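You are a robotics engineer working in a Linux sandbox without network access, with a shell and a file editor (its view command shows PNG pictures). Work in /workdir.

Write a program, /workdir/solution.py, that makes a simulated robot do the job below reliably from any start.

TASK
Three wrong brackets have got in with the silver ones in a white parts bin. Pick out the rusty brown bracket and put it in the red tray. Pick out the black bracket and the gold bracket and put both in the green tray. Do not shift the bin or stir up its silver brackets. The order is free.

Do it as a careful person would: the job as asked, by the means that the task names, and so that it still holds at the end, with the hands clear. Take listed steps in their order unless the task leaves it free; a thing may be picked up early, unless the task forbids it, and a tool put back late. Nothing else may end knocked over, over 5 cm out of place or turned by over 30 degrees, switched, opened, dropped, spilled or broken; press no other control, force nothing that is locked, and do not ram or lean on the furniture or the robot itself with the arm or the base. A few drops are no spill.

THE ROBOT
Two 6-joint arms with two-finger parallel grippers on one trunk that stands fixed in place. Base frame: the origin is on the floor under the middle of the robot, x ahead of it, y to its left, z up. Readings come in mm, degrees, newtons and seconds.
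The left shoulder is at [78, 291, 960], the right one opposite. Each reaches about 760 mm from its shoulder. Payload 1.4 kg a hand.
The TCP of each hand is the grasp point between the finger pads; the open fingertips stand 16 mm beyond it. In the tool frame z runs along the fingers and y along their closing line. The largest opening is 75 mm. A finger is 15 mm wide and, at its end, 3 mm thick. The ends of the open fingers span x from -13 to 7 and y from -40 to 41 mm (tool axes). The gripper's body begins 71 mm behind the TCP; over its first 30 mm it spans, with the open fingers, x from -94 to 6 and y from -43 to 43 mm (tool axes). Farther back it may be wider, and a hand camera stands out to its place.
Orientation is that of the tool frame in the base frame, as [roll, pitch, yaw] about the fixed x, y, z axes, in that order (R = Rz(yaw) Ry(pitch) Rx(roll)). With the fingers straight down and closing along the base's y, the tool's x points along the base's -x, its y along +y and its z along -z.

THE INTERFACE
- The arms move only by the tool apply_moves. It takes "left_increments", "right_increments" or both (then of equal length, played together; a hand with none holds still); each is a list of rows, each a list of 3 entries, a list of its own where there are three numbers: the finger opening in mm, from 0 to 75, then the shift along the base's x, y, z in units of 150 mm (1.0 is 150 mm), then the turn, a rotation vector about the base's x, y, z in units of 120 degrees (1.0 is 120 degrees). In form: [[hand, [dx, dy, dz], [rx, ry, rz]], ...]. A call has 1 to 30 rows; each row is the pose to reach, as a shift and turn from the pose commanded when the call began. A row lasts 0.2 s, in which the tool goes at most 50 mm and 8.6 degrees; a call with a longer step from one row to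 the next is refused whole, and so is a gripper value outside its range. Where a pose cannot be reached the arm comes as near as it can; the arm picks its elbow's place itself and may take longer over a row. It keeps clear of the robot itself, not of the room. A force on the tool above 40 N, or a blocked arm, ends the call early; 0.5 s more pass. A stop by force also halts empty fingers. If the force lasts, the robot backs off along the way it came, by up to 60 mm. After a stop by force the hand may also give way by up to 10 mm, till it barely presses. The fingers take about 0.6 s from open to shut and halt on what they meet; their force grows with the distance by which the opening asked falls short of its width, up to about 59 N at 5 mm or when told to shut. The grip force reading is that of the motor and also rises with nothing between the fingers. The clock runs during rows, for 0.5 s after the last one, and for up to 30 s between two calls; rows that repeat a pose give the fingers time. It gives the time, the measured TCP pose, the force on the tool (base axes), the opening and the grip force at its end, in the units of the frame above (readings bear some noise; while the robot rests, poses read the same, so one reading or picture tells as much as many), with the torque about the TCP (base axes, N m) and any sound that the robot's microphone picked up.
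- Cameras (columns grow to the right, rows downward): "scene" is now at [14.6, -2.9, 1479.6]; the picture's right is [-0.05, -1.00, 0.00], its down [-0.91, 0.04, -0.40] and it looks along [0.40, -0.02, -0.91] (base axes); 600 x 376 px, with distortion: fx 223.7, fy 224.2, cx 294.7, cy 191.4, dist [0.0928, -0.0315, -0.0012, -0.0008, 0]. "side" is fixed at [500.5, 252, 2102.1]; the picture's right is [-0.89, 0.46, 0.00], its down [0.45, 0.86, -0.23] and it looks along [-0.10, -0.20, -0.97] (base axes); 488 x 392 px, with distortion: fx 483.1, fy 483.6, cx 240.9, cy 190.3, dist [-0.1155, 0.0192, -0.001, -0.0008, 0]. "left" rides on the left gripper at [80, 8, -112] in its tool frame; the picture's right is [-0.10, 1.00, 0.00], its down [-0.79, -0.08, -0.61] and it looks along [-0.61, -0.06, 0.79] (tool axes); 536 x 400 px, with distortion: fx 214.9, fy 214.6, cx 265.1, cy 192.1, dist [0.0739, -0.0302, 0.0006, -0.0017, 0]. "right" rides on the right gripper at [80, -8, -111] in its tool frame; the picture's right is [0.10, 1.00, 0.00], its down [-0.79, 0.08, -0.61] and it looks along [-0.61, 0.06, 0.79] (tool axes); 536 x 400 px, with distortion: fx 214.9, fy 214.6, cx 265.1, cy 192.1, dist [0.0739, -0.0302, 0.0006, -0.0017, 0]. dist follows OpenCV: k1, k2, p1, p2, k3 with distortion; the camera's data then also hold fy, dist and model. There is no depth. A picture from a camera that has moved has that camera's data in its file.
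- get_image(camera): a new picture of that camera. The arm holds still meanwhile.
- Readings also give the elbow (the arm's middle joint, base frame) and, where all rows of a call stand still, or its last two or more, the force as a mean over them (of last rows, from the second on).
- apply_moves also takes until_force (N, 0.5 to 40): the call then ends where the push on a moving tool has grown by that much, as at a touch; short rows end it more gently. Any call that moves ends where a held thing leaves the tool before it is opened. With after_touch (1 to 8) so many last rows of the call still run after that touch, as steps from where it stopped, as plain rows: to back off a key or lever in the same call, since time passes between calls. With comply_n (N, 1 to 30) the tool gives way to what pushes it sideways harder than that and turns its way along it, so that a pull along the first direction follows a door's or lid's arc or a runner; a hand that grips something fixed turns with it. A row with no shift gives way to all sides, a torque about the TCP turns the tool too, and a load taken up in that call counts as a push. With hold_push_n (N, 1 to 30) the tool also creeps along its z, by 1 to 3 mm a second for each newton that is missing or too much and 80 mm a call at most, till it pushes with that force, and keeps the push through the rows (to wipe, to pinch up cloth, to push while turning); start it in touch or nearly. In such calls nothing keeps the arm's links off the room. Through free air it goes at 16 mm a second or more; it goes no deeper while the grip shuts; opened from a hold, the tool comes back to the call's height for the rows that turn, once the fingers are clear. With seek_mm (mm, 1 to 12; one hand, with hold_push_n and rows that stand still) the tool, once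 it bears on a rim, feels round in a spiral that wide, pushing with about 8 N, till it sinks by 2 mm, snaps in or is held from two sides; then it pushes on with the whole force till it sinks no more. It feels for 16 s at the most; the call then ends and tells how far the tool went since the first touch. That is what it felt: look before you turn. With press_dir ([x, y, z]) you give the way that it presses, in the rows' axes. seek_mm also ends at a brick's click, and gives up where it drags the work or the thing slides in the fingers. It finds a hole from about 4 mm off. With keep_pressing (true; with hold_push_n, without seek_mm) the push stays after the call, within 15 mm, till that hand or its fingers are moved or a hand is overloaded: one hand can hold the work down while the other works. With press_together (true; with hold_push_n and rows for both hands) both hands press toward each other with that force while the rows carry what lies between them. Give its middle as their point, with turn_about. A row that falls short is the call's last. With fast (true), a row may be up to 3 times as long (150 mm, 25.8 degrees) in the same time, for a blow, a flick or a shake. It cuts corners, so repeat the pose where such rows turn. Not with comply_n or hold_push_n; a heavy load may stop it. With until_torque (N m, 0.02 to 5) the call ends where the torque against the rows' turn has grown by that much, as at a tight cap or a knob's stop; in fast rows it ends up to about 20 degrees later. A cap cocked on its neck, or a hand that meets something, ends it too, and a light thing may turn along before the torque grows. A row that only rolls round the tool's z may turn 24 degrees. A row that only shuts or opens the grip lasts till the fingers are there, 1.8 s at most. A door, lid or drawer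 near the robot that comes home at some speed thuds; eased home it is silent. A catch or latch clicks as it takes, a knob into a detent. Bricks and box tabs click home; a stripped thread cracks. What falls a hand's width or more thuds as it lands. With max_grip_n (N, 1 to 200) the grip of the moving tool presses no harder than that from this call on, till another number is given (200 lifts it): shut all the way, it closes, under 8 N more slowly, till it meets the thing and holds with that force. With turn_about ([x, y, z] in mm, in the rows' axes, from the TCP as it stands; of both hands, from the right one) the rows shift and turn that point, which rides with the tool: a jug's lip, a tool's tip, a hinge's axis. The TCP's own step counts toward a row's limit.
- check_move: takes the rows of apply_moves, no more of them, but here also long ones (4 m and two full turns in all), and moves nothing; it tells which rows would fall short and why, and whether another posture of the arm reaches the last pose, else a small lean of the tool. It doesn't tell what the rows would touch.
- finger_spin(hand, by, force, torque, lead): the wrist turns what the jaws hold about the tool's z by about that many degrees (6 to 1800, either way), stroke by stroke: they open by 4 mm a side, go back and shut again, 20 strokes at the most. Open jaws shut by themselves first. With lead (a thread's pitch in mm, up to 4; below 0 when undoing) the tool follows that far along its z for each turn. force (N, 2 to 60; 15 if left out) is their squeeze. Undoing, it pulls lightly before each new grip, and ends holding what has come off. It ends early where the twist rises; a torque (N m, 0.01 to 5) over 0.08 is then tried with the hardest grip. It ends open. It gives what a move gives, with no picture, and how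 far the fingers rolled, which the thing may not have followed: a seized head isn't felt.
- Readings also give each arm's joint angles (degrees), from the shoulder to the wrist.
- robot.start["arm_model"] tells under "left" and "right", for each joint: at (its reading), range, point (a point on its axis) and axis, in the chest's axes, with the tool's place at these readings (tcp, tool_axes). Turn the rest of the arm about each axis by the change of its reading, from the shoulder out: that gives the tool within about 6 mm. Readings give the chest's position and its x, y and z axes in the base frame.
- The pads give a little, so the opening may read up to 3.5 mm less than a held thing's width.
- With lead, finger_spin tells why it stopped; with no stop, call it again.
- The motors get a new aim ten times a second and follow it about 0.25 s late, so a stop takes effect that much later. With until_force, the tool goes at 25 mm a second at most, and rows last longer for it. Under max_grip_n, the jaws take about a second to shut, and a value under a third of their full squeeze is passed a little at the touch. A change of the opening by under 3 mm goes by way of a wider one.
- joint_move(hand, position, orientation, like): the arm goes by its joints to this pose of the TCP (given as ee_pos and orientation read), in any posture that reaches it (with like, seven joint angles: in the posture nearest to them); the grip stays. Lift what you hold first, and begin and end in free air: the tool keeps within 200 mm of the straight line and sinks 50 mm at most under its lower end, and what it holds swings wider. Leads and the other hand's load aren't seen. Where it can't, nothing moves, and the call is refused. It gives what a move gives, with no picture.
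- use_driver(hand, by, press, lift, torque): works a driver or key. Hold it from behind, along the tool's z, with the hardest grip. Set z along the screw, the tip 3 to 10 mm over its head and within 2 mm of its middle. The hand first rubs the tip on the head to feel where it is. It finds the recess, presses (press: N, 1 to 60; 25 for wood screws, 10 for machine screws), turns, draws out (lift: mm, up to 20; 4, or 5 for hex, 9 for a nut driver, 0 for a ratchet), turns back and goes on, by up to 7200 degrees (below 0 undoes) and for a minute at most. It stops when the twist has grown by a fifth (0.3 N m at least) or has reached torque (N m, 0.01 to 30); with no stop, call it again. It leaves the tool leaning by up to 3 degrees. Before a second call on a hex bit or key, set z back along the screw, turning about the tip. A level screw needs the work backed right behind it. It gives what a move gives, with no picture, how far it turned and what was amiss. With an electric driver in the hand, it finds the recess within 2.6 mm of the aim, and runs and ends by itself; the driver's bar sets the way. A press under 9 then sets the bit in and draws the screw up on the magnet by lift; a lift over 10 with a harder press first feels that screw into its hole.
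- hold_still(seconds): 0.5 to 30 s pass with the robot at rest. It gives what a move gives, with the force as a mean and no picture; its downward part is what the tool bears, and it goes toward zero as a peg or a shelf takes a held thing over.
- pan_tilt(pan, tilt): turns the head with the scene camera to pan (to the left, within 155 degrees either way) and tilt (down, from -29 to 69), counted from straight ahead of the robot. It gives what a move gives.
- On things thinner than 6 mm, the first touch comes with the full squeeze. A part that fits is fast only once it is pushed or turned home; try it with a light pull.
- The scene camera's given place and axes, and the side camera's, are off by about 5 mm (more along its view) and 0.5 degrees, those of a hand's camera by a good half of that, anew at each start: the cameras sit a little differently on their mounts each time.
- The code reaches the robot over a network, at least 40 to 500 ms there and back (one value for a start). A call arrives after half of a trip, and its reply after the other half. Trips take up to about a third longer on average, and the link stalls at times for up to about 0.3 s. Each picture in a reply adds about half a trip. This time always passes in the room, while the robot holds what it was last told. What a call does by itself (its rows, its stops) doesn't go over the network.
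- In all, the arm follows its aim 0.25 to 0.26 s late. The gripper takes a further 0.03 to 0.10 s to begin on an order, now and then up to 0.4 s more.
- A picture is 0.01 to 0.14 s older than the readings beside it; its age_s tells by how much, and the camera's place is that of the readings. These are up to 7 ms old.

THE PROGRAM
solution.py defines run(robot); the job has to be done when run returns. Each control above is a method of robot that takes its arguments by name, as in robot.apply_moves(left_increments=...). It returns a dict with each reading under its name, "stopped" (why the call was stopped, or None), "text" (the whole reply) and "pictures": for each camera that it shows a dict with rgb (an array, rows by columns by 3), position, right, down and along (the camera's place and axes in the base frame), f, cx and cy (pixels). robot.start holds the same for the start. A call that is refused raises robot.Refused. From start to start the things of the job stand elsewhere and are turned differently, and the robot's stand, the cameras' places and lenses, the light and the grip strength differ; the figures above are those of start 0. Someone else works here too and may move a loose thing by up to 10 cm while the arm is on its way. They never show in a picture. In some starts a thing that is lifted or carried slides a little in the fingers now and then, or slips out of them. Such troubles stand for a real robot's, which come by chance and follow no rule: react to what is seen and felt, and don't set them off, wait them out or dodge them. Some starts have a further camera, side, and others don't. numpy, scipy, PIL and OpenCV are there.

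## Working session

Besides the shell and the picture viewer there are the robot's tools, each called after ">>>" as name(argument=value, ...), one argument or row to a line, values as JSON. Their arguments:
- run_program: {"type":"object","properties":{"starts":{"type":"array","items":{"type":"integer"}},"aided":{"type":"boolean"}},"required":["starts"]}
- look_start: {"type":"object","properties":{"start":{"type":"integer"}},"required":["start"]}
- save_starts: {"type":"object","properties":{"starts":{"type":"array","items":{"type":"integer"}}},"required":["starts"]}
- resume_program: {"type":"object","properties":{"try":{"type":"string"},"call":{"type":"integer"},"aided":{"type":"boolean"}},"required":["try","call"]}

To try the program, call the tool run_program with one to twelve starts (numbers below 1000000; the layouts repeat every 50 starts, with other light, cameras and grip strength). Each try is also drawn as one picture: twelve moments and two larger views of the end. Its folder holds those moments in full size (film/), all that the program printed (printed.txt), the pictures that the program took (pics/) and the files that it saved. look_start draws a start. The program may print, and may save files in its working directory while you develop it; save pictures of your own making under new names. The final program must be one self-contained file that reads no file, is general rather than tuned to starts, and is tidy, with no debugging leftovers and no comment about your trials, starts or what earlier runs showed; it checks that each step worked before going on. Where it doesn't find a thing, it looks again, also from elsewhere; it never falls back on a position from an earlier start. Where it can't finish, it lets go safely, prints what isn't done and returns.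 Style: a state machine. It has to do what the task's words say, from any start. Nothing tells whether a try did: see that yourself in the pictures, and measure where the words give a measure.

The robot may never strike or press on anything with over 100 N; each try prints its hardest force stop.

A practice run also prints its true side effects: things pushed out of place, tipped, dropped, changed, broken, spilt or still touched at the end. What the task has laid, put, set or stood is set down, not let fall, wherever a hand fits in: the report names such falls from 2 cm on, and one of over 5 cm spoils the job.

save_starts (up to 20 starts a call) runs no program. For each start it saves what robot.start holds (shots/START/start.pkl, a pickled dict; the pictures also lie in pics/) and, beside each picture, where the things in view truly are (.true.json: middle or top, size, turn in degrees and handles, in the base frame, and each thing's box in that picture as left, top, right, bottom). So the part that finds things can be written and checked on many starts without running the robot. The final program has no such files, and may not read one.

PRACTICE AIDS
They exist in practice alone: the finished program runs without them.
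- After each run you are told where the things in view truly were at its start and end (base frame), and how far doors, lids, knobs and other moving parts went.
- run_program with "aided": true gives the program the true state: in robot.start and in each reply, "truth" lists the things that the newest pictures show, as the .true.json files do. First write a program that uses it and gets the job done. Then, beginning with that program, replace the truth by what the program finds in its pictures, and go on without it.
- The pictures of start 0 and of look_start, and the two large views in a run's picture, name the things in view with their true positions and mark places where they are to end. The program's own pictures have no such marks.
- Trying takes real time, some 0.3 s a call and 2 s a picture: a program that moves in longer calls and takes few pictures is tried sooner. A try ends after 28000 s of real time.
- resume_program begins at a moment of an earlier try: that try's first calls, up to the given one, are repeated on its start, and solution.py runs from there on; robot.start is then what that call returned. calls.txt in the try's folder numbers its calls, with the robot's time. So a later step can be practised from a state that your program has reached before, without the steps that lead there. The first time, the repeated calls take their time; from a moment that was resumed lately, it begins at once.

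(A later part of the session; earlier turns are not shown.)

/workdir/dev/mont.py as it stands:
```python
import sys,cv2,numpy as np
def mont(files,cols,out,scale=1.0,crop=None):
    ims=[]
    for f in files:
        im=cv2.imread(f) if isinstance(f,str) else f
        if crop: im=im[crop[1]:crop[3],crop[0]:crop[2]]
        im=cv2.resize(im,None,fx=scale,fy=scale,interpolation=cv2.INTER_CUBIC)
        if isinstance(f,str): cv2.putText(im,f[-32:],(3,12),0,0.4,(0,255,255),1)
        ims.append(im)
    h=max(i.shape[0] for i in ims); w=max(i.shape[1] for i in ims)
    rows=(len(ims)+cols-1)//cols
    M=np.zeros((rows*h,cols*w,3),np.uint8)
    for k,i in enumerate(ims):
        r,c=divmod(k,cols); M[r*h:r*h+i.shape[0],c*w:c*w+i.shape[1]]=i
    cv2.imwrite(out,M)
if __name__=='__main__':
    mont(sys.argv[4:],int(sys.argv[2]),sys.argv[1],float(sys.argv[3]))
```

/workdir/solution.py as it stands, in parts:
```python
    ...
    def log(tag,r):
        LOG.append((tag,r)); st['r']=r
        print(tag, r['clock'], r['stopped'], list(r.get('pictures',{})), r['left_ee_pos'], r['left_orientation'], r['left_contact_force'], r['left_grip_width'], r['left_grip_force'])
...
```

View /workdir/runs/004_start0/film.png

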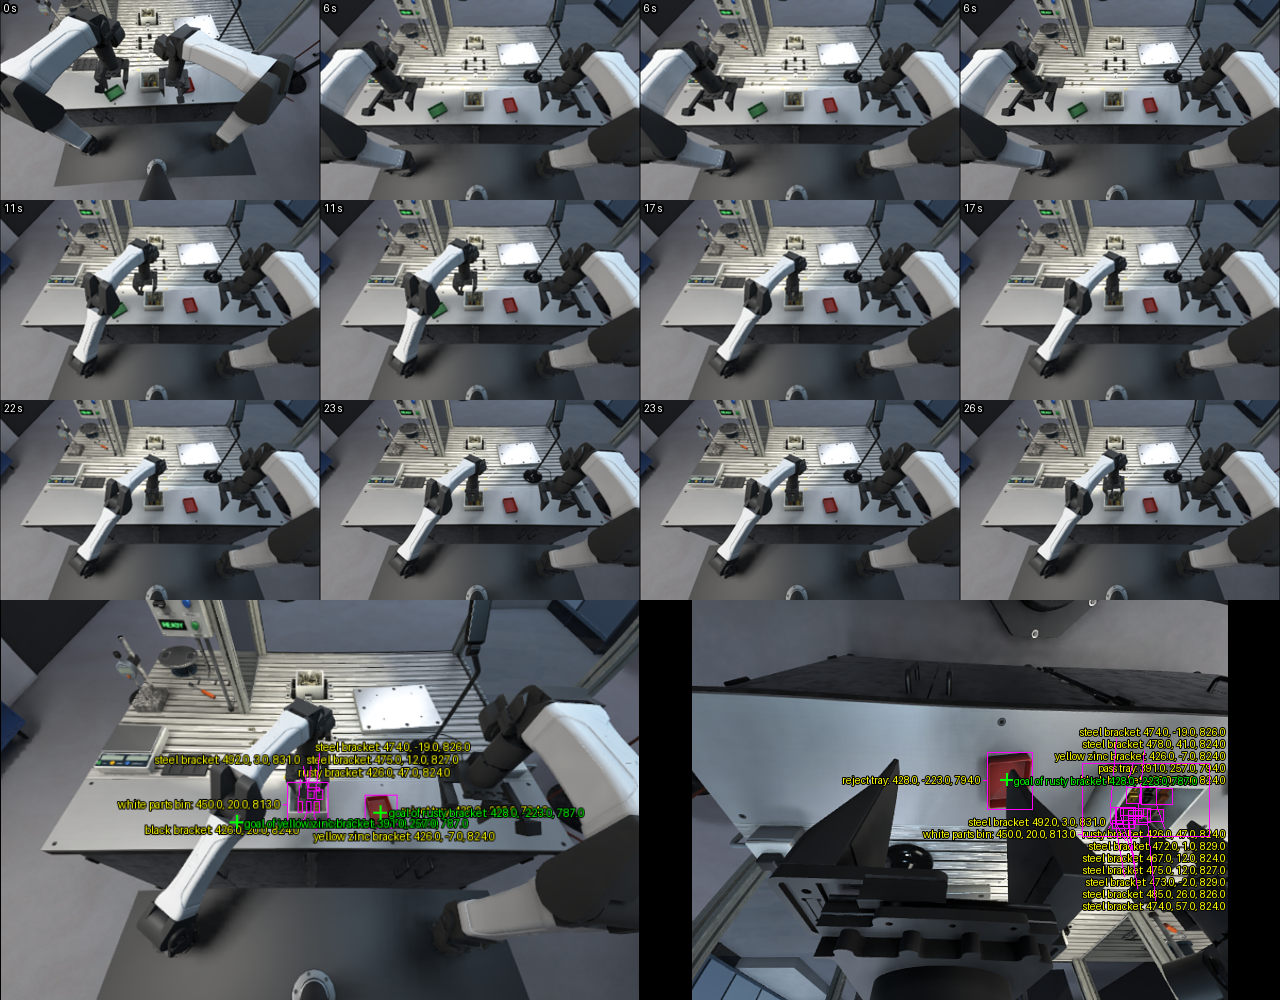

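```bash
cd /workdir; python3 -c "
import pickle
L=pickle.load(open('runs/004_start0/log.pkl','rb'))
for i in (4,5,7,10,11,27,28):
    t,r=L[i]; print(i,t,list(r)); print('\n'.join(l for l in r['text'].split('\n') if not l.startswith('right') and not l.startswith('chest'))); print()
"; python3 dev/mont.py view/a.png 3 1.2 runs/004_start0/pics/0{08,12,15,18,22,25,29,34,36}_left.png
```

```text
4 go [426, 20, 980] ['stopped', 'text', 'clock', 'left_ee_pos', 'left_orientation', 'left_contact_force', 'left_torque', 'left_grip_width', 'left_grip_force', 'left_joint angles', 'left_elbow', 'left hand out of reach, approached as far as the arm can', 'right_ee_pos', 'right_orientation', 'right_contact_force', 'right_torque', 'right_grip_width', 'right_grip_force', 'right_joint angles', 'right_elbow', "left joints allow a turn about the tool's z of", 'chest position', 'chest axes', 'head pan, tilt', 'truth', 'pictures']
clock: 8.3
left_ee_pos: [393.0, 101.1, 991.6]
left_orientation: [-178.2, 2.5, 179.9]
left_contact_force: [5.6, -2.7, 3.1]
left_torque: [-0.04, -0.19, -0.02]
left_grip_width: 74.7
left_grip_force: 0.0
left_joint angles: [27.7, 33.9, 0.0, 57.5, 85.6, 89.6, 27.6]
left_elbow: [205.9, 222.0, 1180.5]
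left hand out of reach, approached as far as the arm can: row 9 (row 9: joint 4 at its end (1 is at the shoulder); short by 10.0 mm and 0.0 degrees)
left joints allow a turn about the tool's z of: [10.0, -90.0]
head pan, tilt: [0.0, 58.1]

5 go [426, 20, 980] ['stopped', 'text', 'clock', 'left_ee_pos', 'left_orientation', 'left_contact_force', 'left_torque', 'left_grip_width', 'left_grip_force', 'left_joint angles', 'left_elbow', 'left hand out of reach, approached as far as the arm can', 'right_ee_pos', 'right_orientation', 'right_contact_force', 'right_torque', 'right_grip_width', 'right_grip_force', 'right_joint angles', 'right_elbow', "left joints allow a turn about the tool's z of", 'chest position', 'chest axes', 'head pan, tilt', 'truth', 'pictures']
clock: 9.2
left_ee_pos: [392.7, 98.9, 990.0]
left_orientation: [-178.3, 2.4, 179.9]
left_contact_force: [-6.6, 2.4, -3.0]
left_torque: [-0.16, -0.22, -0.06]
left_grip_width: 74.7
left_grip_force: 0.0
left_joint angles: [27.9, 34.1, 0.0, 57.5, 85.5, 89.6, 27.8]
left_elbow: [207.9, 221.5, 1178.4]
left hand out of reach, approached as far as the arm can: row 1 (row 1: joint 4 at its end (1 is at the shoulder); short by 25.0 mm and 1.0 degrees)
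left joints allow a turn about the tool's z of: [10.0, -90.0]
head pan, tilt: [0.0, 58.1]

7 go [426, 20, 930] ['stopped', 'text', 'clock', 'left_ee_pos', 'left_orientation', 'left_contact_force', 'left_torque', 'left_grip_width', 'left_grip_force', 'left_joint angles', 'left_elbow', 'left hand out of reach, approached as far as the arm can', 'right_ee_pos', 'right_orientation', 'right_contact_force', 'right_torque', 'right_grip_width', 'right_grip_force', 'right_joint angles', 'right_elbow', "left joints allow a turn about the tool's z of", 'chest position', 'chest axes', 'head pan, tilt', 'truth', 'pictures']
clock: 10.3
left_ee_pos: [406.2, 65.1, 964.1]
left_orientation: [-178.2, 2.2, 179.8]
left_contact_force: [-6.5, 3.6, -4.1]
left_torque: [-0.17, -0.25, -0.06]
left_grip_width: 74.7
left_grip_force: 0.1
left_joint angles: [30.9, 41.9, 0.0, 50.6, 84.7, 89.6, 30.6]
left_elbow: [228.4, 199.5, 1153.3]
left hand out of reach, approached as far as the arm can: row 2 (row 2: joint 4 at its end (1 is at the shoulder); short by 9.0 mm and 1.0 degrees)
left joints allow a turn about the tool's z of: [10.0, -80.0]
head pan, tilt: [0.0, 58.1]

10 go [426, 20, 890] ['stopped', 'text', 'clock', 'left_ee_pos', 'left_orientation', 'left_contact_force', 'left_torque', 'left_grip_width', 'left_grip_force', 'left_joint angles', 'left_elbow', 'right_ee_pos', 'right_orientation', 'right_contact_force', 'right_torque', 'right_grip_width', 'right_grip_force', 'right_joint angles', 'right_elbow', "left joints allow a turn about the tool's z of", 'chest position', 'chest axes', 'head pan, tilt', 'truth', 'pictures']
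clock: 12.7
left_ee_pos: [432.2, 14.5, 889.0]
left_orientation: [-178.8, 1.8, 179.8]
left_contact_force: [-9.0, 6.4, -4.0]
left_torque: [-0.36, -0.52, -0.06]
left_grip_width: 74.7
left_grip_force: 0.2
left_joint angles: [34.5, 59.0, 0.0, 37.0, 81.9, 90.0, 34.2]
left_elbow: [262.9, 159.7, 1095.7]
left joints allow a turn about the tool's z of: [0.0, -80.0]
head pan, tilt: [0.0, 58.1]

11 go [426, 20, 890] ['stopped', 'text', 'clock', 'left_ee_pos', 'left_orientation', 'left_contact_force', 'left_torque', 'left_grip_width', 'left_grip_force', 'left_joint angles', 'left_elbow', 'right_ee_pos', 'right_orientation', 'right_contact_force', 'right_torque', 'right_grip_width', 'right_grip_force', 'right_joint angles', 'right_elbow', "left joints allow a turn about the tool's z of", 'chest position', 'chest axes', 'head pan, tilt', 'truth', 'pictures']
clock: 13.7
left_ee_pos: [424.7, 20.0, 878.7]
left_orientation: [179.7, -0.7, -180.0]
left_contact_force: [5.0, -3.8, -1.2]
left_torque: [-0.3, -0.48, -0.01]
left_grip_width: 74.7
left_grip_force: 0.0
left_joint angles: [34.4, 59.5, 0.0, 38.8, 82.5, 89.9, 34.4]
left_elbow: [261.8, 159.5, 1096.2]
left joints allow a turn about the tool's z of: [0.0, -80.0]
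head pan, tilt: [0.0, 58.1]

27 go [426, 20, 930] ['stopped', 'text', 'clock', 'left_ee_pos', 'left_orientation', 'left_contact_force', 'left_torque', 'left_grip_width', 'left_grip_force', 'left_joint angles', 'left_elbow', 'left hand out of reach, approached as far as the arm can', 'right_ee_pos', 'right_orientation', 'right_contact_force', 'right_torque', 'right_grip_width', 'right_grip_force', 'right_joint angles', 'right_elbow', "left joints allow a turn about the tool's z of", 'chest position', 'chest axes', 'head pan, tilt', 'truth', 'pictures']
clock: 23.8
left_ee_pos: [442.3, 9.0, 900.4]
left_orientation: [-177.0, 4.4, -180.0]
left_contact_force: [-11.3, 8.0, -4.7]
left_torque: [-0.47, -0.62, 0.0]
left_grip_width: 75.1
left_grip_force: 0.1
left_joint angles: [34.3, 58.7, 0.0, 34.6, 81.4, 90.0, 34.2]
left_elbow: [263.0, 160.5, 1097.3]
left hand out of reach, approached as far as the arm can: row 2 (row 2: joint 4 at its end (1 is at the shoulder); short by 10.0 mm and 0.0 degrees)
left joints allow a turn about the tool's z of: [0.0, -80.0]
head pan, tilt: [0.0, 58.1]

28 go [426, 20, 900] ['stopped', 'text', 'clock', 'left_ee_pos', 'left_orientation', 'left_contact_force', 'left_torque', 'left_grip_width', 'left_grip_force', 'left_joint angles', 'left_elbow', 'left hand out of reach, approached as far as the arm can', 'right_ee_pos', 'right_orientation', 'right_contact_force', 'right_torque', 'right_grip_width', 'right_grip_force', 'right_joint angles', 'right_elbow', "left joints allow a turn about the tool's z of", 'chest position', 'chest axes', 'head pan, tilt', 'truth', 'pictures']
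clock: 24.6
left_ee_pos: [443.0, 9.2, 901.0]
left_orientation: [-177.0, 4.5, -179.9]
left_contact_force: [-2.1, 1.5, -1.3]
left_torque: [-0.41, -0.64, 0.02]
left_grip_width: 75.1
left_grip_force: 0.0
left_joint angles: [34.3, 58.8, 0.0, 34.3, 81.5, 90.0, 34.2]
left_elbow: [262.0, 160.2, 1099.6]
left hand out of reach, approached as far as the arm can: row 1 (row 1: joint 4 at its end (1 is at the shoulder); short by 3.0 mm and 6.0 degrees)
left joints allow a turn about the tool's z of: [0.0, -80.0]
head pan, tilt: [0.0, 58.1]
```

View /workdir/view/a.png

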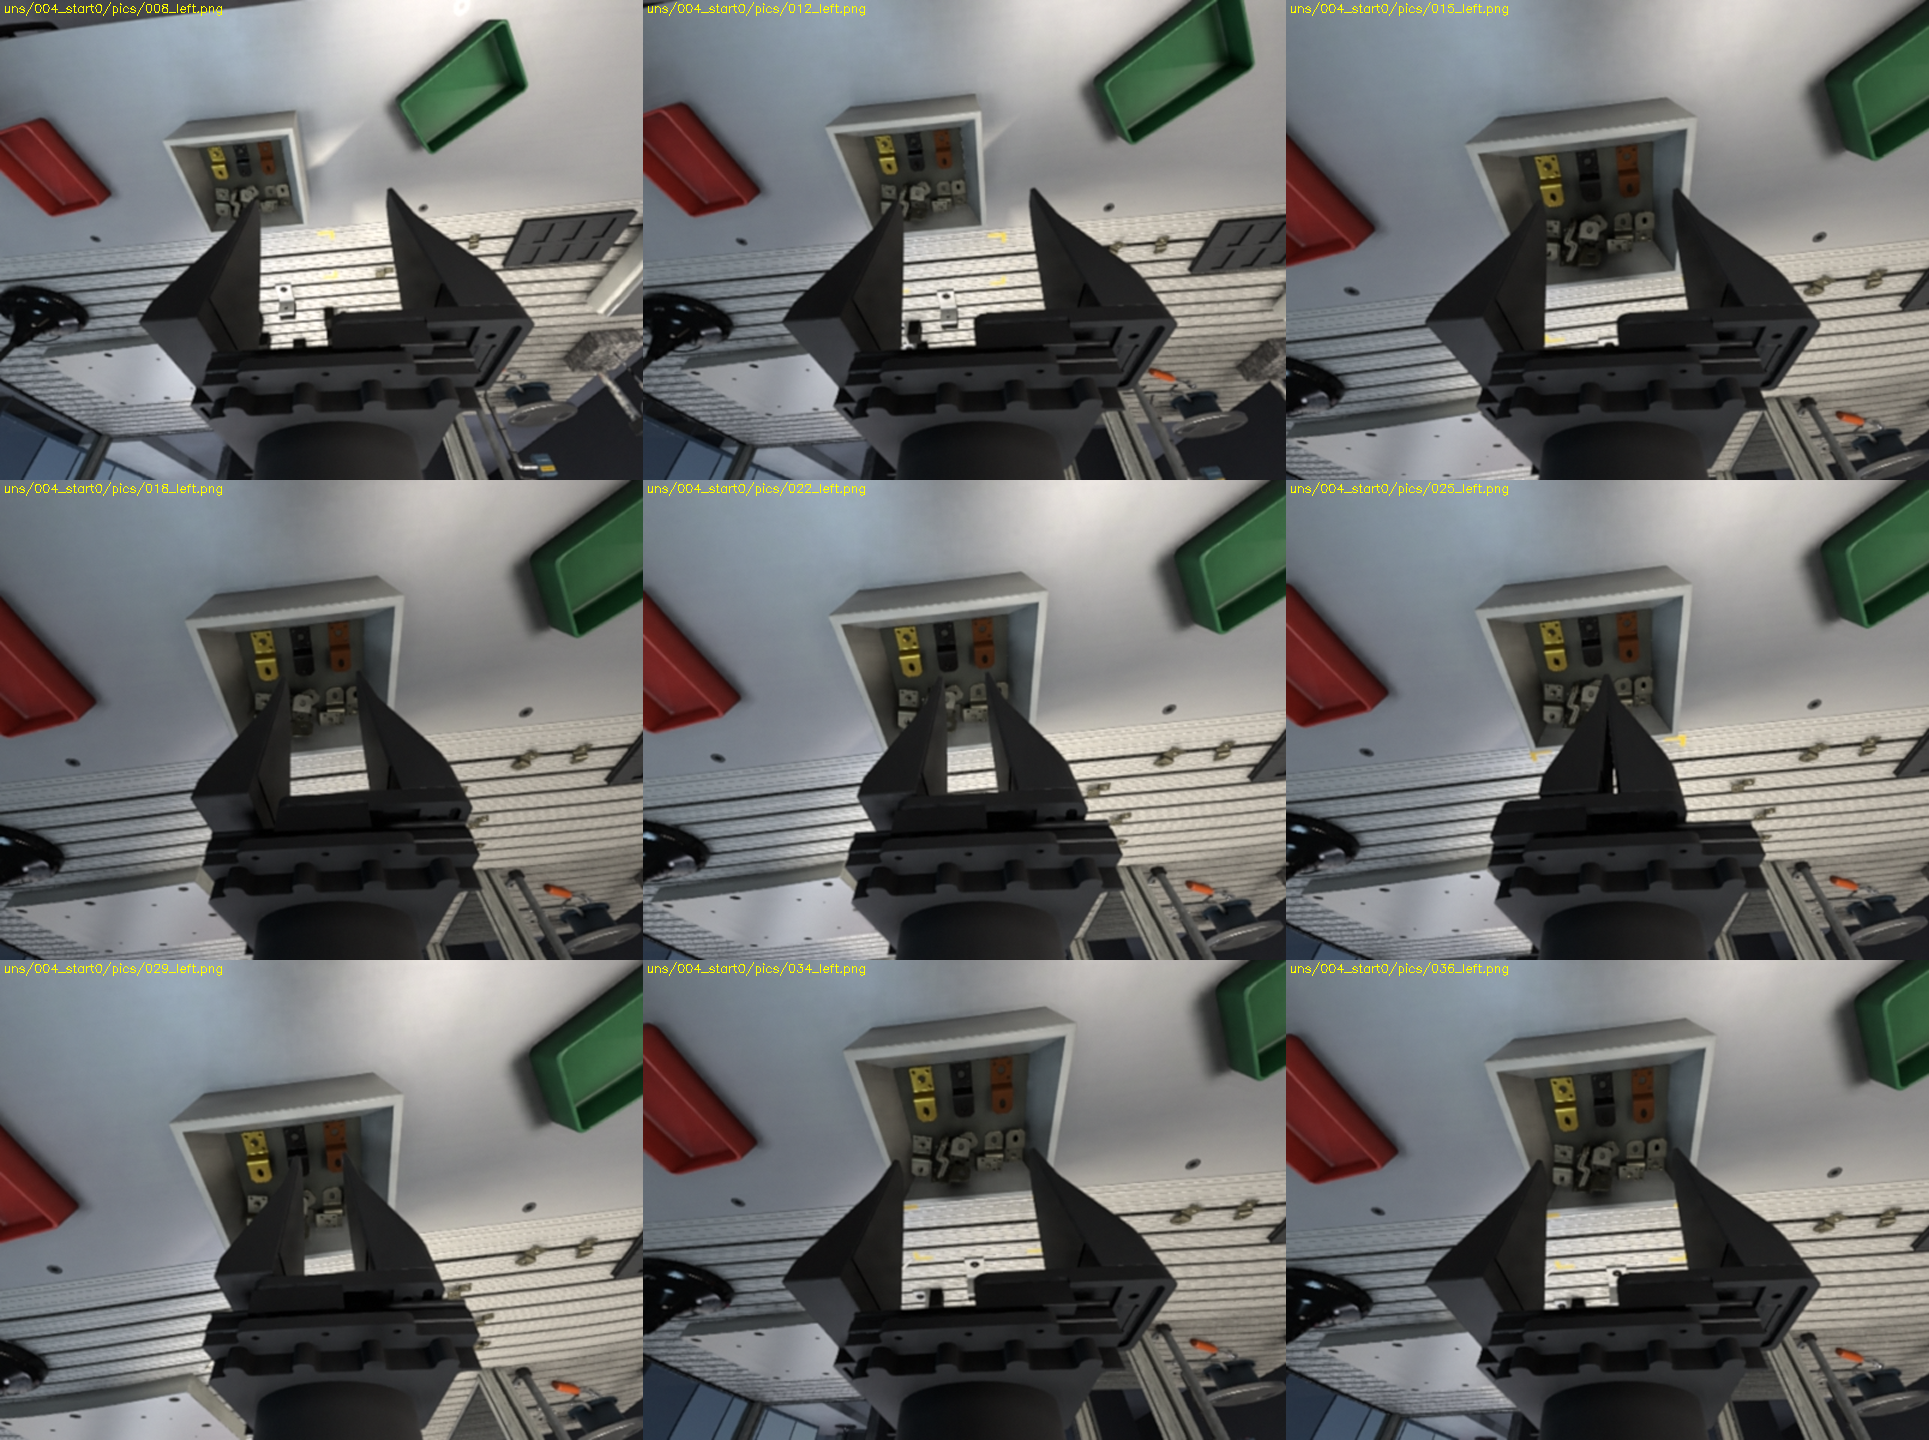

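```bash
cd /workdir; cat > dev/kin.py <<'E'
import numpy as np, pickle
from scipy.spatial.transform import Rotation as Rot
from scipy.optimize import least_squares
DOWN=np.diag([-1.,1,-1])
class Kin:
    def __init__(s,start,h):
        m=start['arm_model'][h]; idx=[0,1,3,4,5,6]; s.idx=idx
        s.at=np.array(m['at'])[idx]; s.rng=np.array(m['range'])[idx]
        s.pt=np.array(m['point'])[idx]+[0,0,960]; s.ax=np.array(m['axis'])[idx]
        s.ax/=np.linalg.norm(s.ax,axis=1)[:,None]
        s.tcp=np.array(m['tcp'])+[0,0,960]; s.R0=Rot.from_matrix(np.array(m['tool_axes']).T).as_matrix()
    def fk(s,q):
        R=np.eye(3); t=np.zeros(3); P=[];A=[]
        for i in range(6):
            P.append(R@s.pt[i]+t); A.append(R@s.ax[i])
            Ri=Rot.from_rotvec(s.ax[i]*np.radians(q[i]-s.at[i])).as_matrix()
            t=t+R@(s.pt[i]-Ri@s.pt[i]); R=R@Ri
        p=R@s.tcp+t
        J=np.array([np.r_[np.cross(a,p-o),a] for a,o in zip(A,P)]).T
        return p,R@s.R0,J
    def ik(s,p,R,q0=None,margin=0):
        q=np.array(s.at if q0 is None else q0,float)
        for it in range(60):
            pp,RR,J=s.fk(q)
            e=np.r_[p-pp,200*Rot.from_matrix(R@RR.T).as_rotvec()]
            if np.linalg.norm(e)<0.02: break
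            J=J.copy(); J[3:]*=200
            dq=np.degrees(np.linalg.solve(J.T@J+25*np.eye(6),J.T@e))
            dq*=min(1,15/np.abs(dq).max())
            q=q+dq; q[2]=max(q[2],-10)
        return q,np.linalg.norm(e)
if __name__=='__main__':
    st=pickle.load(open('/workdir/shots/0/start.pkl','rb'))
    L=pickle.load(open('/workdir/runs/004_start0/log.pkl','rb'))
    K=Kin(st,'left')
    for t,r in L:
        if 'left_ee_pos' in r:
            q=np.array(r['left_joint angles'])[K.idx]; p,R,J=K.fk(q)
            print(q,np.round(p-r['left_ee_pos'],1),np.round((Rot.from_matrix(R)*Rot.from_euler('xyz',r['left_orientation'],degrees=True).inv()).as_rotvec(degrees=True),2), r['chest position'])
    np.set_printoptions(precision=1,suppress=True,linewidth=200)
    for xy in ((376,20),(426,20),(476,20),(526,47),(526,20),(526,-7),(476,-57),(642,174)):
      for z in (838,890):
        print(xy,z)
        for tilt in (0,10,15,20,25,30,35,40,45):
            R=Rot.from_euler('y',-tilt,degrees=True).as_matrix()@DOWN
            q,e=K.ik(np.array([*xy,z]),R)
            print('   ',tilt,q,round(e,1))
E
python3 dev/kin.py; python3 -c "
import sys; sys.path.insert(0,'dev')
from mont import mont
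mont(['runs/004_start0/pics/034_left.png','runs/004_start0/pics/029_left.png'],2,'view/a.png',4.5,(150,30,370,230))"
```

```text
[26.8  8.7 85.1 85.7 90.3 26.6] [-0.1 -0.1 -0.1] [ 0.05 -0.08 -0.1 ] [0.2, 0.1, 960.2]
[-6.7 -0.7 96.3 84.6 90.4 -6.5] [-0.2 -0.   0.2] [-0.02  0.05  0.1 ] [0.2, 0.1, 960.2]
[-6.7 -0.7 96.3 84.6 90.4 -6.5] [-0.1  0.1  0.2] [-0.02  0.05  0.1 ] [0.2, 0.1, 960.2]
[27.7 33.9 57.5 85.6 89.6 27.6] [-0.1 -0.2 -0.4] [0.06 0.03 0.03] [0.2, 0.1, 960.2]
[27.9 34.1 57.5 85.5 89.6 27.8] [-0.   0.4 -0.1] [-0.    0.02  0.02] [0.2, 0.1, 960.2]
[30.9 41.9 50.6 84.7 89.6 30.6] [ 0.   0.2 -0.1] [ 0.03 -0.   -0.08] [0.2, 0.1, 960.2]
[31.6 44.2 48.5 84.4 89.7 31.6] [-0.3 -0.3  0. ] [-0.07 -0.01 -0.08] [0.2, 0.1, 960.2]
[34.5 59.  37.  81.9 90.  34.2] [ 0.  -0.4 -0.5] [ 0.02  0.06 -0.08] [0.2, 0.1, 960.2]
[34.4 59.5 38.8 82.5 89.9 34.4] [-0.3 -0.1 -0.5] [ 0.07  0.02 -0.  ] [0.2, 0.1, 960.2]
[34.4 59.4 38.9 82.5 89.8 34.4] [-0.4 -0.2  0. ] [-0.01  0.07  0.  ] [0.2, 0.1, 960.2]
[34.3 57.8 39.6 82.7 89.9 34.6] [ 0.3 -0.1 -0.1] [-0.02  0.04 -0.  ] [0.2, 0.1, 960.2]
[34.3 57.7 39.7 82.7 90.1 34.6] [0.3 0.4 0.1] [0.04 0.03 0.1 ] [0.2, 0.1, 960.2]
[34.3 57.6 39.4 82.6 90.  34.5] [-0.2 -0.1  0.2] [-0.02 -0.03 -0.1 ] [0.2, 0.1, 960.2]
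[34.3 57.6 38.9 82.6 90.1 34.5] [ 0.4 -0.2  0.1] [-0.02 -0.1   0.  ] [0.2, 0.1, 960.2]
[34.4 57.5 38.9 82.5 90.1 34.3] [ 0.2  0.  -0.2] [ 0.07 -0.06  0.  ] [0.2, 0.1, 960.2]
[34.3 58.6 41.4 82.7 89.9 34.2] [ 0.1 -0.   0.1] [-0.06 -0.01 -0.07] [0.2, 0.1, 960.2]
[34.3 58.8 42.3 81.3 90.  34.3] [ 0.1 -0.2  0.1] [ 0.06 -0.02  0.02] [0.2, 0.1, 960.2]
[34.3 58.7 34.6 81.4 90.  34.2] [-0.1  0.3 -0.2] [0.02 0.02 0.01] [0.2, 0.1, 960.2]
[34.3 58.8 34.3 81.5 90.  34.2] [-0.3 -0.2 -0.3] [-0.04  0.04 -0.09] [0.2, 0.1, 960.2]
[34.1 59.  35.  81.7 89.5 34.2] [ 0.5 -0.2  0.4] [-0.03 -0.07  0.06] [0.2, 0.1, 960.2]
(376, 20) 838
    0 [37.9 46.6 71.7 61.8 90.  37.9] 0.0
    10 [40.3 38.7 84.3 49.3 96.4 39.8] 0.0
    15 [41.6 35.3 90.  43.3 99.9 40.6] 0.0
    20 [ 43.   32.3  95.4  37.4 103.5  41.2] 0.0
    25 [ 44.4  29.6 100.5  31.5 107.2  41.6] 0.0
    30 [ 45.9  27.3 105.3  25.5 111.1  41.8] 0.0
    35 [ 47.5  25.4 110.   19.3 115.   41.8] 0.0
    40 [ 49.1  23.9 114.3  12.9 119.1  41.5] 0.0
    45 [ 50.7  22.9 118.5   6.2 123.1  40.8] 0.0
(376, 20) 890
    0 [37.9 44.3 63.7 72.  90.  37.9] 0.0
    10 [40.3 35.7 77.1 59.5 96.4 39.8] 0.0
    15 [41.6 32.  83.1 53.6 99.9 40.6] 0.0
    20 [ 43.   28.6  88.7  47.8 103.5  41.2] 0.0
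    25 [ 44.4  25.5  94.   42.  107.2  41.6] 0.0
    30 [ 45.9  22.8  99.1  36.2 111.1  41.8] 0.0
    35 [ 47.5  20.4 104.   30.2 115.   41.8] 0.0
    40 [ 49.1  18.4 108.7  24.1 119.1  41.5] 0.0
    45 [ 50.7  16.8 113.3  17.6 123.1  40.8] 0.0
(426, 20) 838
    0 [34.3 58.5 49.8 71.7 90.  34.3] 0.0
    10 [36.3 47.8 68.4 55.7 95.9 35.9] 0.0
    15 [37.5 43.6 75.9 48.4 99.1 36.5] 0.0
    20 [ 38.6  40.   82.7  41.5 102.3  36.9] 0.0
    25 [ 39.8  36.8  88.9  34.6 105.7  37.1] 0.0
    30 [ 41.1  34.   94.8  27.7 109.2  37.1] 0.0
    35 [ 42.4  31.7 100.2  20.7 112.7  36.8] 0.0
    40 [ 43.7  29.9 105.4  13.5 116.4  36.2] 0.0
    45 [ 45.   28.6 110.2   6.  120.   35.3] 0.0
(426, 20) 890
    0 [34.3 59.2 36.6 84.2 90.  34.3] 0.0
    10 [36.3 46.  59.8 66.2 95.9 35.9] 0.0
    15 [37.5 41.2 68.1 58.7 99.1 36.5] 0.0
    20 [ 38.6  37.   75.5  51.6 102.3  36.9] 0.0
    25 [ 39.8  33.3  82.2  44.7 105.7  37.1] 0.0
    30 [ 41.1  30.1  88.5  37.9 109.2  37.1] 0.0
    35 [ 42.4  27.3  94.3  31.  112.7  36.8] 0.0
    40 [ 43.7  24.9  99.9  24.  116.4  36.2] 0.0
    45 [ 45.   23.  105.1  16.7 120.   35.3] 0.0
(476, 20) 838
    0 [31.3 78.4 11.  89.9 90.  31.4] 15.1
    10 [33.  60.8 44.3 66.5 95.4 32.6] 0.0
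    15 [34.  54.4 56.5 56.6 98.3 33.1] 0.0
    20 [ 35.   49.4  66.1  47.9 101.3  33.3] 0.0
    25 [ 36.   45.3  74.3  39.7 104.4  33.3] 0.0
    30 [ 37.   41.9  81.6  31.7 107.5  33.2] 0.0
    35 [ 38.1  39.1  88.2  23.9 110.7  32.7] 0.0
    40 [ 39.2  36.8  94.3  15.9 114.   32. ] 0.0
    45 [ 40.3  35.1  99.9   7.8 117.2  31. ] 0.0
(476, 20) 890
    0 [31.3 76.5  3.7 98.6 90.  31.4] 26.4
    10 [33.  64.1 26.  81.4 95.4 32.6] 0.0
    15 [34.  53.9 45.5 68.  98.3 33.1] 0.0
    20 [ 35.   47.7  57.3  58.4 101.3  33.3] 0.0
    25 [ 36.   42.8  66.7  49.8 104.4  33.3] 0.0
    30 [ 37.   38.7  74.8  41.7 107.5  33.2] 0.0
    35 [ 38.1  35.3  82.1  33.8 110.7  32.7] 0.0
    40 [ 39.2  32.4  88.7  25.9 114.   32. ] 0.0
    45 [ 40.3  30.1  94.8  17.8 117.2  31. ] 0.0
(526, 47) 838
    0 [26.4 80.4  8.1 90.  90.  26.5] 41.2
    10 [27.8 77.9 10.8 82.  94.6 27.4] 10.1
    15 [28.5 65.9 34.6 66.2 97.1 27.7] 0.0
    20 [29.3 57.6 51.1 53.7 99.6 27.8] 0.0
    25 [ 30.1  52.   62.4  43.7 102.3  27.8] 0.0
    30 [ 31.   47.7  71.6  34.4 104.9  27.5] 0.0
    35 [ 31.9  44.2  79.6  25.5 107.6  27. ] 0.0
    40 [ 32.8  41.4  86.7  16.7 110.4  26.3] 0.0
    45 [ 33.7  39.3  93.    7.9 113.1  25.2] 0.0
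(526, 47) 890
    0 [26.3 78.2  1.6 97.3 89.9 26.6] 49.7
    10 [27.8 76.1  3.3 90.7 94.6 27.4] 21.3
    15 [28.5 75.   4.6 86.9 97.1 27.7] 6.2
    20 [29.3 58.1 38.3 66.  99.6 27.8] 0.0
    25 [ 30.1  50.5  53.2  54.3 102.3  27.8] 0.0
    30 [ 31.   45.1  64.   44.5 104.9  27.5] 0.0
    35 [ 31.9  40.9  73.1  35.3 107.6  27. ] 0.0
    40 [ 32.8  37.4  80.9  26.5 110.4  26.3] 0.0
    45 [ 33.7  34.6  88.   17.6 113.1  25.2] 0.0
(526, 20) 838
    0 [28.7 81.1  7.1 89.9 90.  28.9] 51.8
    10 [30.2 78.8  9.5 82.1 95.  29.8] 21.1
    15 [31.  80.8  4.7 81.3 97.7 30.1] 5.0
    20 [ 31.9  63.5  39.7  59.6 100.4  30.3] 0.0
    25 [ 32.7  56.5  53.9  48.1 103.2  30.2] 0.0
    30 [ 33.6  51.6  64.3  38.4 106.1  29.9] 0.0
    35 [ 34.5  47.8  73.   29.2 109.   29.4] 0.0
    40 [ 35.5  44.8  80.5  20.4 111.9  28.6] 0.0
    45 [ 36.4  42.5  87.2  11.5 114.8  27.5] 0.0
(526, 20) 890
    0 [28.7 78.7  0.9 96.3 89.9 29.1] 57.9
    10 [30.2 76.9  2.4 90.3 95.  29.8] 31.6
    15 [31.  76.   3.4 86.8 97.7 30.1] 17.2
    20 [ 31.9  69.5  16.   77.1 100.4  30.3] 1.2
    25 [ 32.7  56.2  42.6  59.7 103.2  30.2] 0.0
    30 [ 33.6  49.7  55.9  48.7 106.1  29.9] 0.0
    35 [ 34.5  44.9  66.   39.1 109.   29.4] 0.0
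    40 [ 35.5  41.2  74.5  30.  111.9  28.6] 0.0
    45 [ 36.4  38.2  82.   21.  114.8  27.5] 0.0
(526, -7) 838
    0 [31.  81.7  6.2 89.7 90.  31.2] 63.1
    10 [32.6 79.7  8.3 82.2 95.3 32.2] 33.1
    15 [33.4 78.6 10.1 78.  98.2 32.5] 18.0
    20 [ 34.3  75.5  16.   71.6 101.1  32.6] 1.2
    25 [ 35.2  62.6  42.4  54.2 104.1  32.6] 0.0
    30 [ 36.1  56.4  55.3  43.3 107.1  32.3] 0.0
    35 [ 37.   52.   65.2  33.6 110.2  31.7] 0.0
    40 [ 38.   48.6  73.4  24.5 113.3  30.9] 0.0
    45 [ 39.   46.1  80.5  15.5 116.4  29.8] 0.0
(526, -7) 890
    0 [31.  79.1  0.5 95.1 89.9 31.5] 66.8
    10 [32.6 77.7  1.5 89.7 95.3 32.2] 41.9
    15 [33.4 76.9  2.4 86.5 98.2 32.4] 28.5
    20 [ 34.3  76.    3.6  82.9 101.1  32.6] 14.3
    25 [ 35.2  66.8  22.1  70.2 104.1  32.6] 0.0
    30 [ 36.1  55.6  45.   54.4 107.1  32.3] 0.0
    35 [ 37.   49.8  57.3  43.8 110.2  31.7] 0.0
    40 [ 38.   45.5  66.9  34.2 113.3  30.9] 0.0
    45 [ 39.   42.2  75.   25.  116.4  29.8] 0.0
(476, -57) 838
    0 [37.8 80.9  7.5 89.6 90.  38. ] 52.1
    10 [39.7 78.8  9.8 82.6 96.3 39.2] 24.7
    15 [40.7 78.6  9.4 80.  99.7 39.7] 11.2
    20 [ 41.7  68.8  29.2  66.8 103.2  40. ] 0.0
    25 [ 42.8  60.4  46.3  54.4 106.7  40. ] 0.0
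    30 [ 43.9  55.3  57.1  45.  110.3  39.8] 0.0
    35 [ 45.   51.4  65.8  36.4 113.9  39.3] 0.0
    40 [ 46.2  48.5  73.2  28.2 117.6  38.6] 0.0
    45 [ 47.3  46.2  79.7  20.  121.3  37.5] 0.0
(476, -57) 890
    0 [37.7 78.6  1.2 96.4 89.9 38.2] 59.0
    10 [39.6 76.9  2.6 90.9 96.3 39.2] 35.2
    15 [40.7 76.1  3.5 87.8 99.7 39.6] 22.5
    20 [ 41.7  75.    5.2  84.2 103.1  39.9] 9.4
    25 [ 42.8  62.2  31.   67.9 106.7  40. ] 0.0
    30 [ 43.9  54.3  47.1  56.  110.3  39.8] 0.0
    35 [ 45.   49.2  57.8  46.6 113.9  39.3] 0.0
    40 [ 46.2  45.4  66.5  37.9 117.6  38.6] 0.0
    45 [ 47.3  42.4  73.9  29.5 121.3  37.5] 0.0
(642, 174) 838
    0 [11.4 83.1  4.2 88.8 90.  11.6] 99.8
    10 [11.9 81.6  6.  80.1 92.  11.8] 64.8
    15 [12.2 80.8  7.2 75.5 93.1 11.8] 46.9
    20 [12.5 79.4  9.7 70.  94.2 11.8] 28.9
    25 [12.9 80.7  7.1 67.3 95.4 11.7] 11.1
    30 [13.2 67.  35.4 48.2 96.6 11.5] 0.0
    35 [13.5 59.  52.9 33.9 97.7 11.2] 0.0
    40 [13.9 54.  64.5 22.3 98.9 10.7] 0.0
    45 [ 14.3  50.4  73.8  11.6 100.   10.2] 0.0
(642, 174) 890
    0 [11.3 79.9 -0.1 90.5 89.9 11.7] 94.9
    10 [11.9 79.1  0.5 85.  92.  11.8] 67.8
    15 [12.2 78.6  0.9 81.8 93.1 11.7] 52.9
    20 [12.5 78.1  1.6 78.3 94.2 11.7] 37.8
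    25 [12.9 77.3  2.9 74.1 95.4 11.6] 21.7
    30 [13.2 73.8 10.2 66.6 96.6 11.5] 5.0
    35 [13.5 58.1 42.7 45.  97.7 11.2] 0.0
    40 [13.9 51.3 57.4 32.1 98.9 10.7] 0.0
    45 [ 14.3  46.8  68.2  20.9 100.   10.2] 0.0
```

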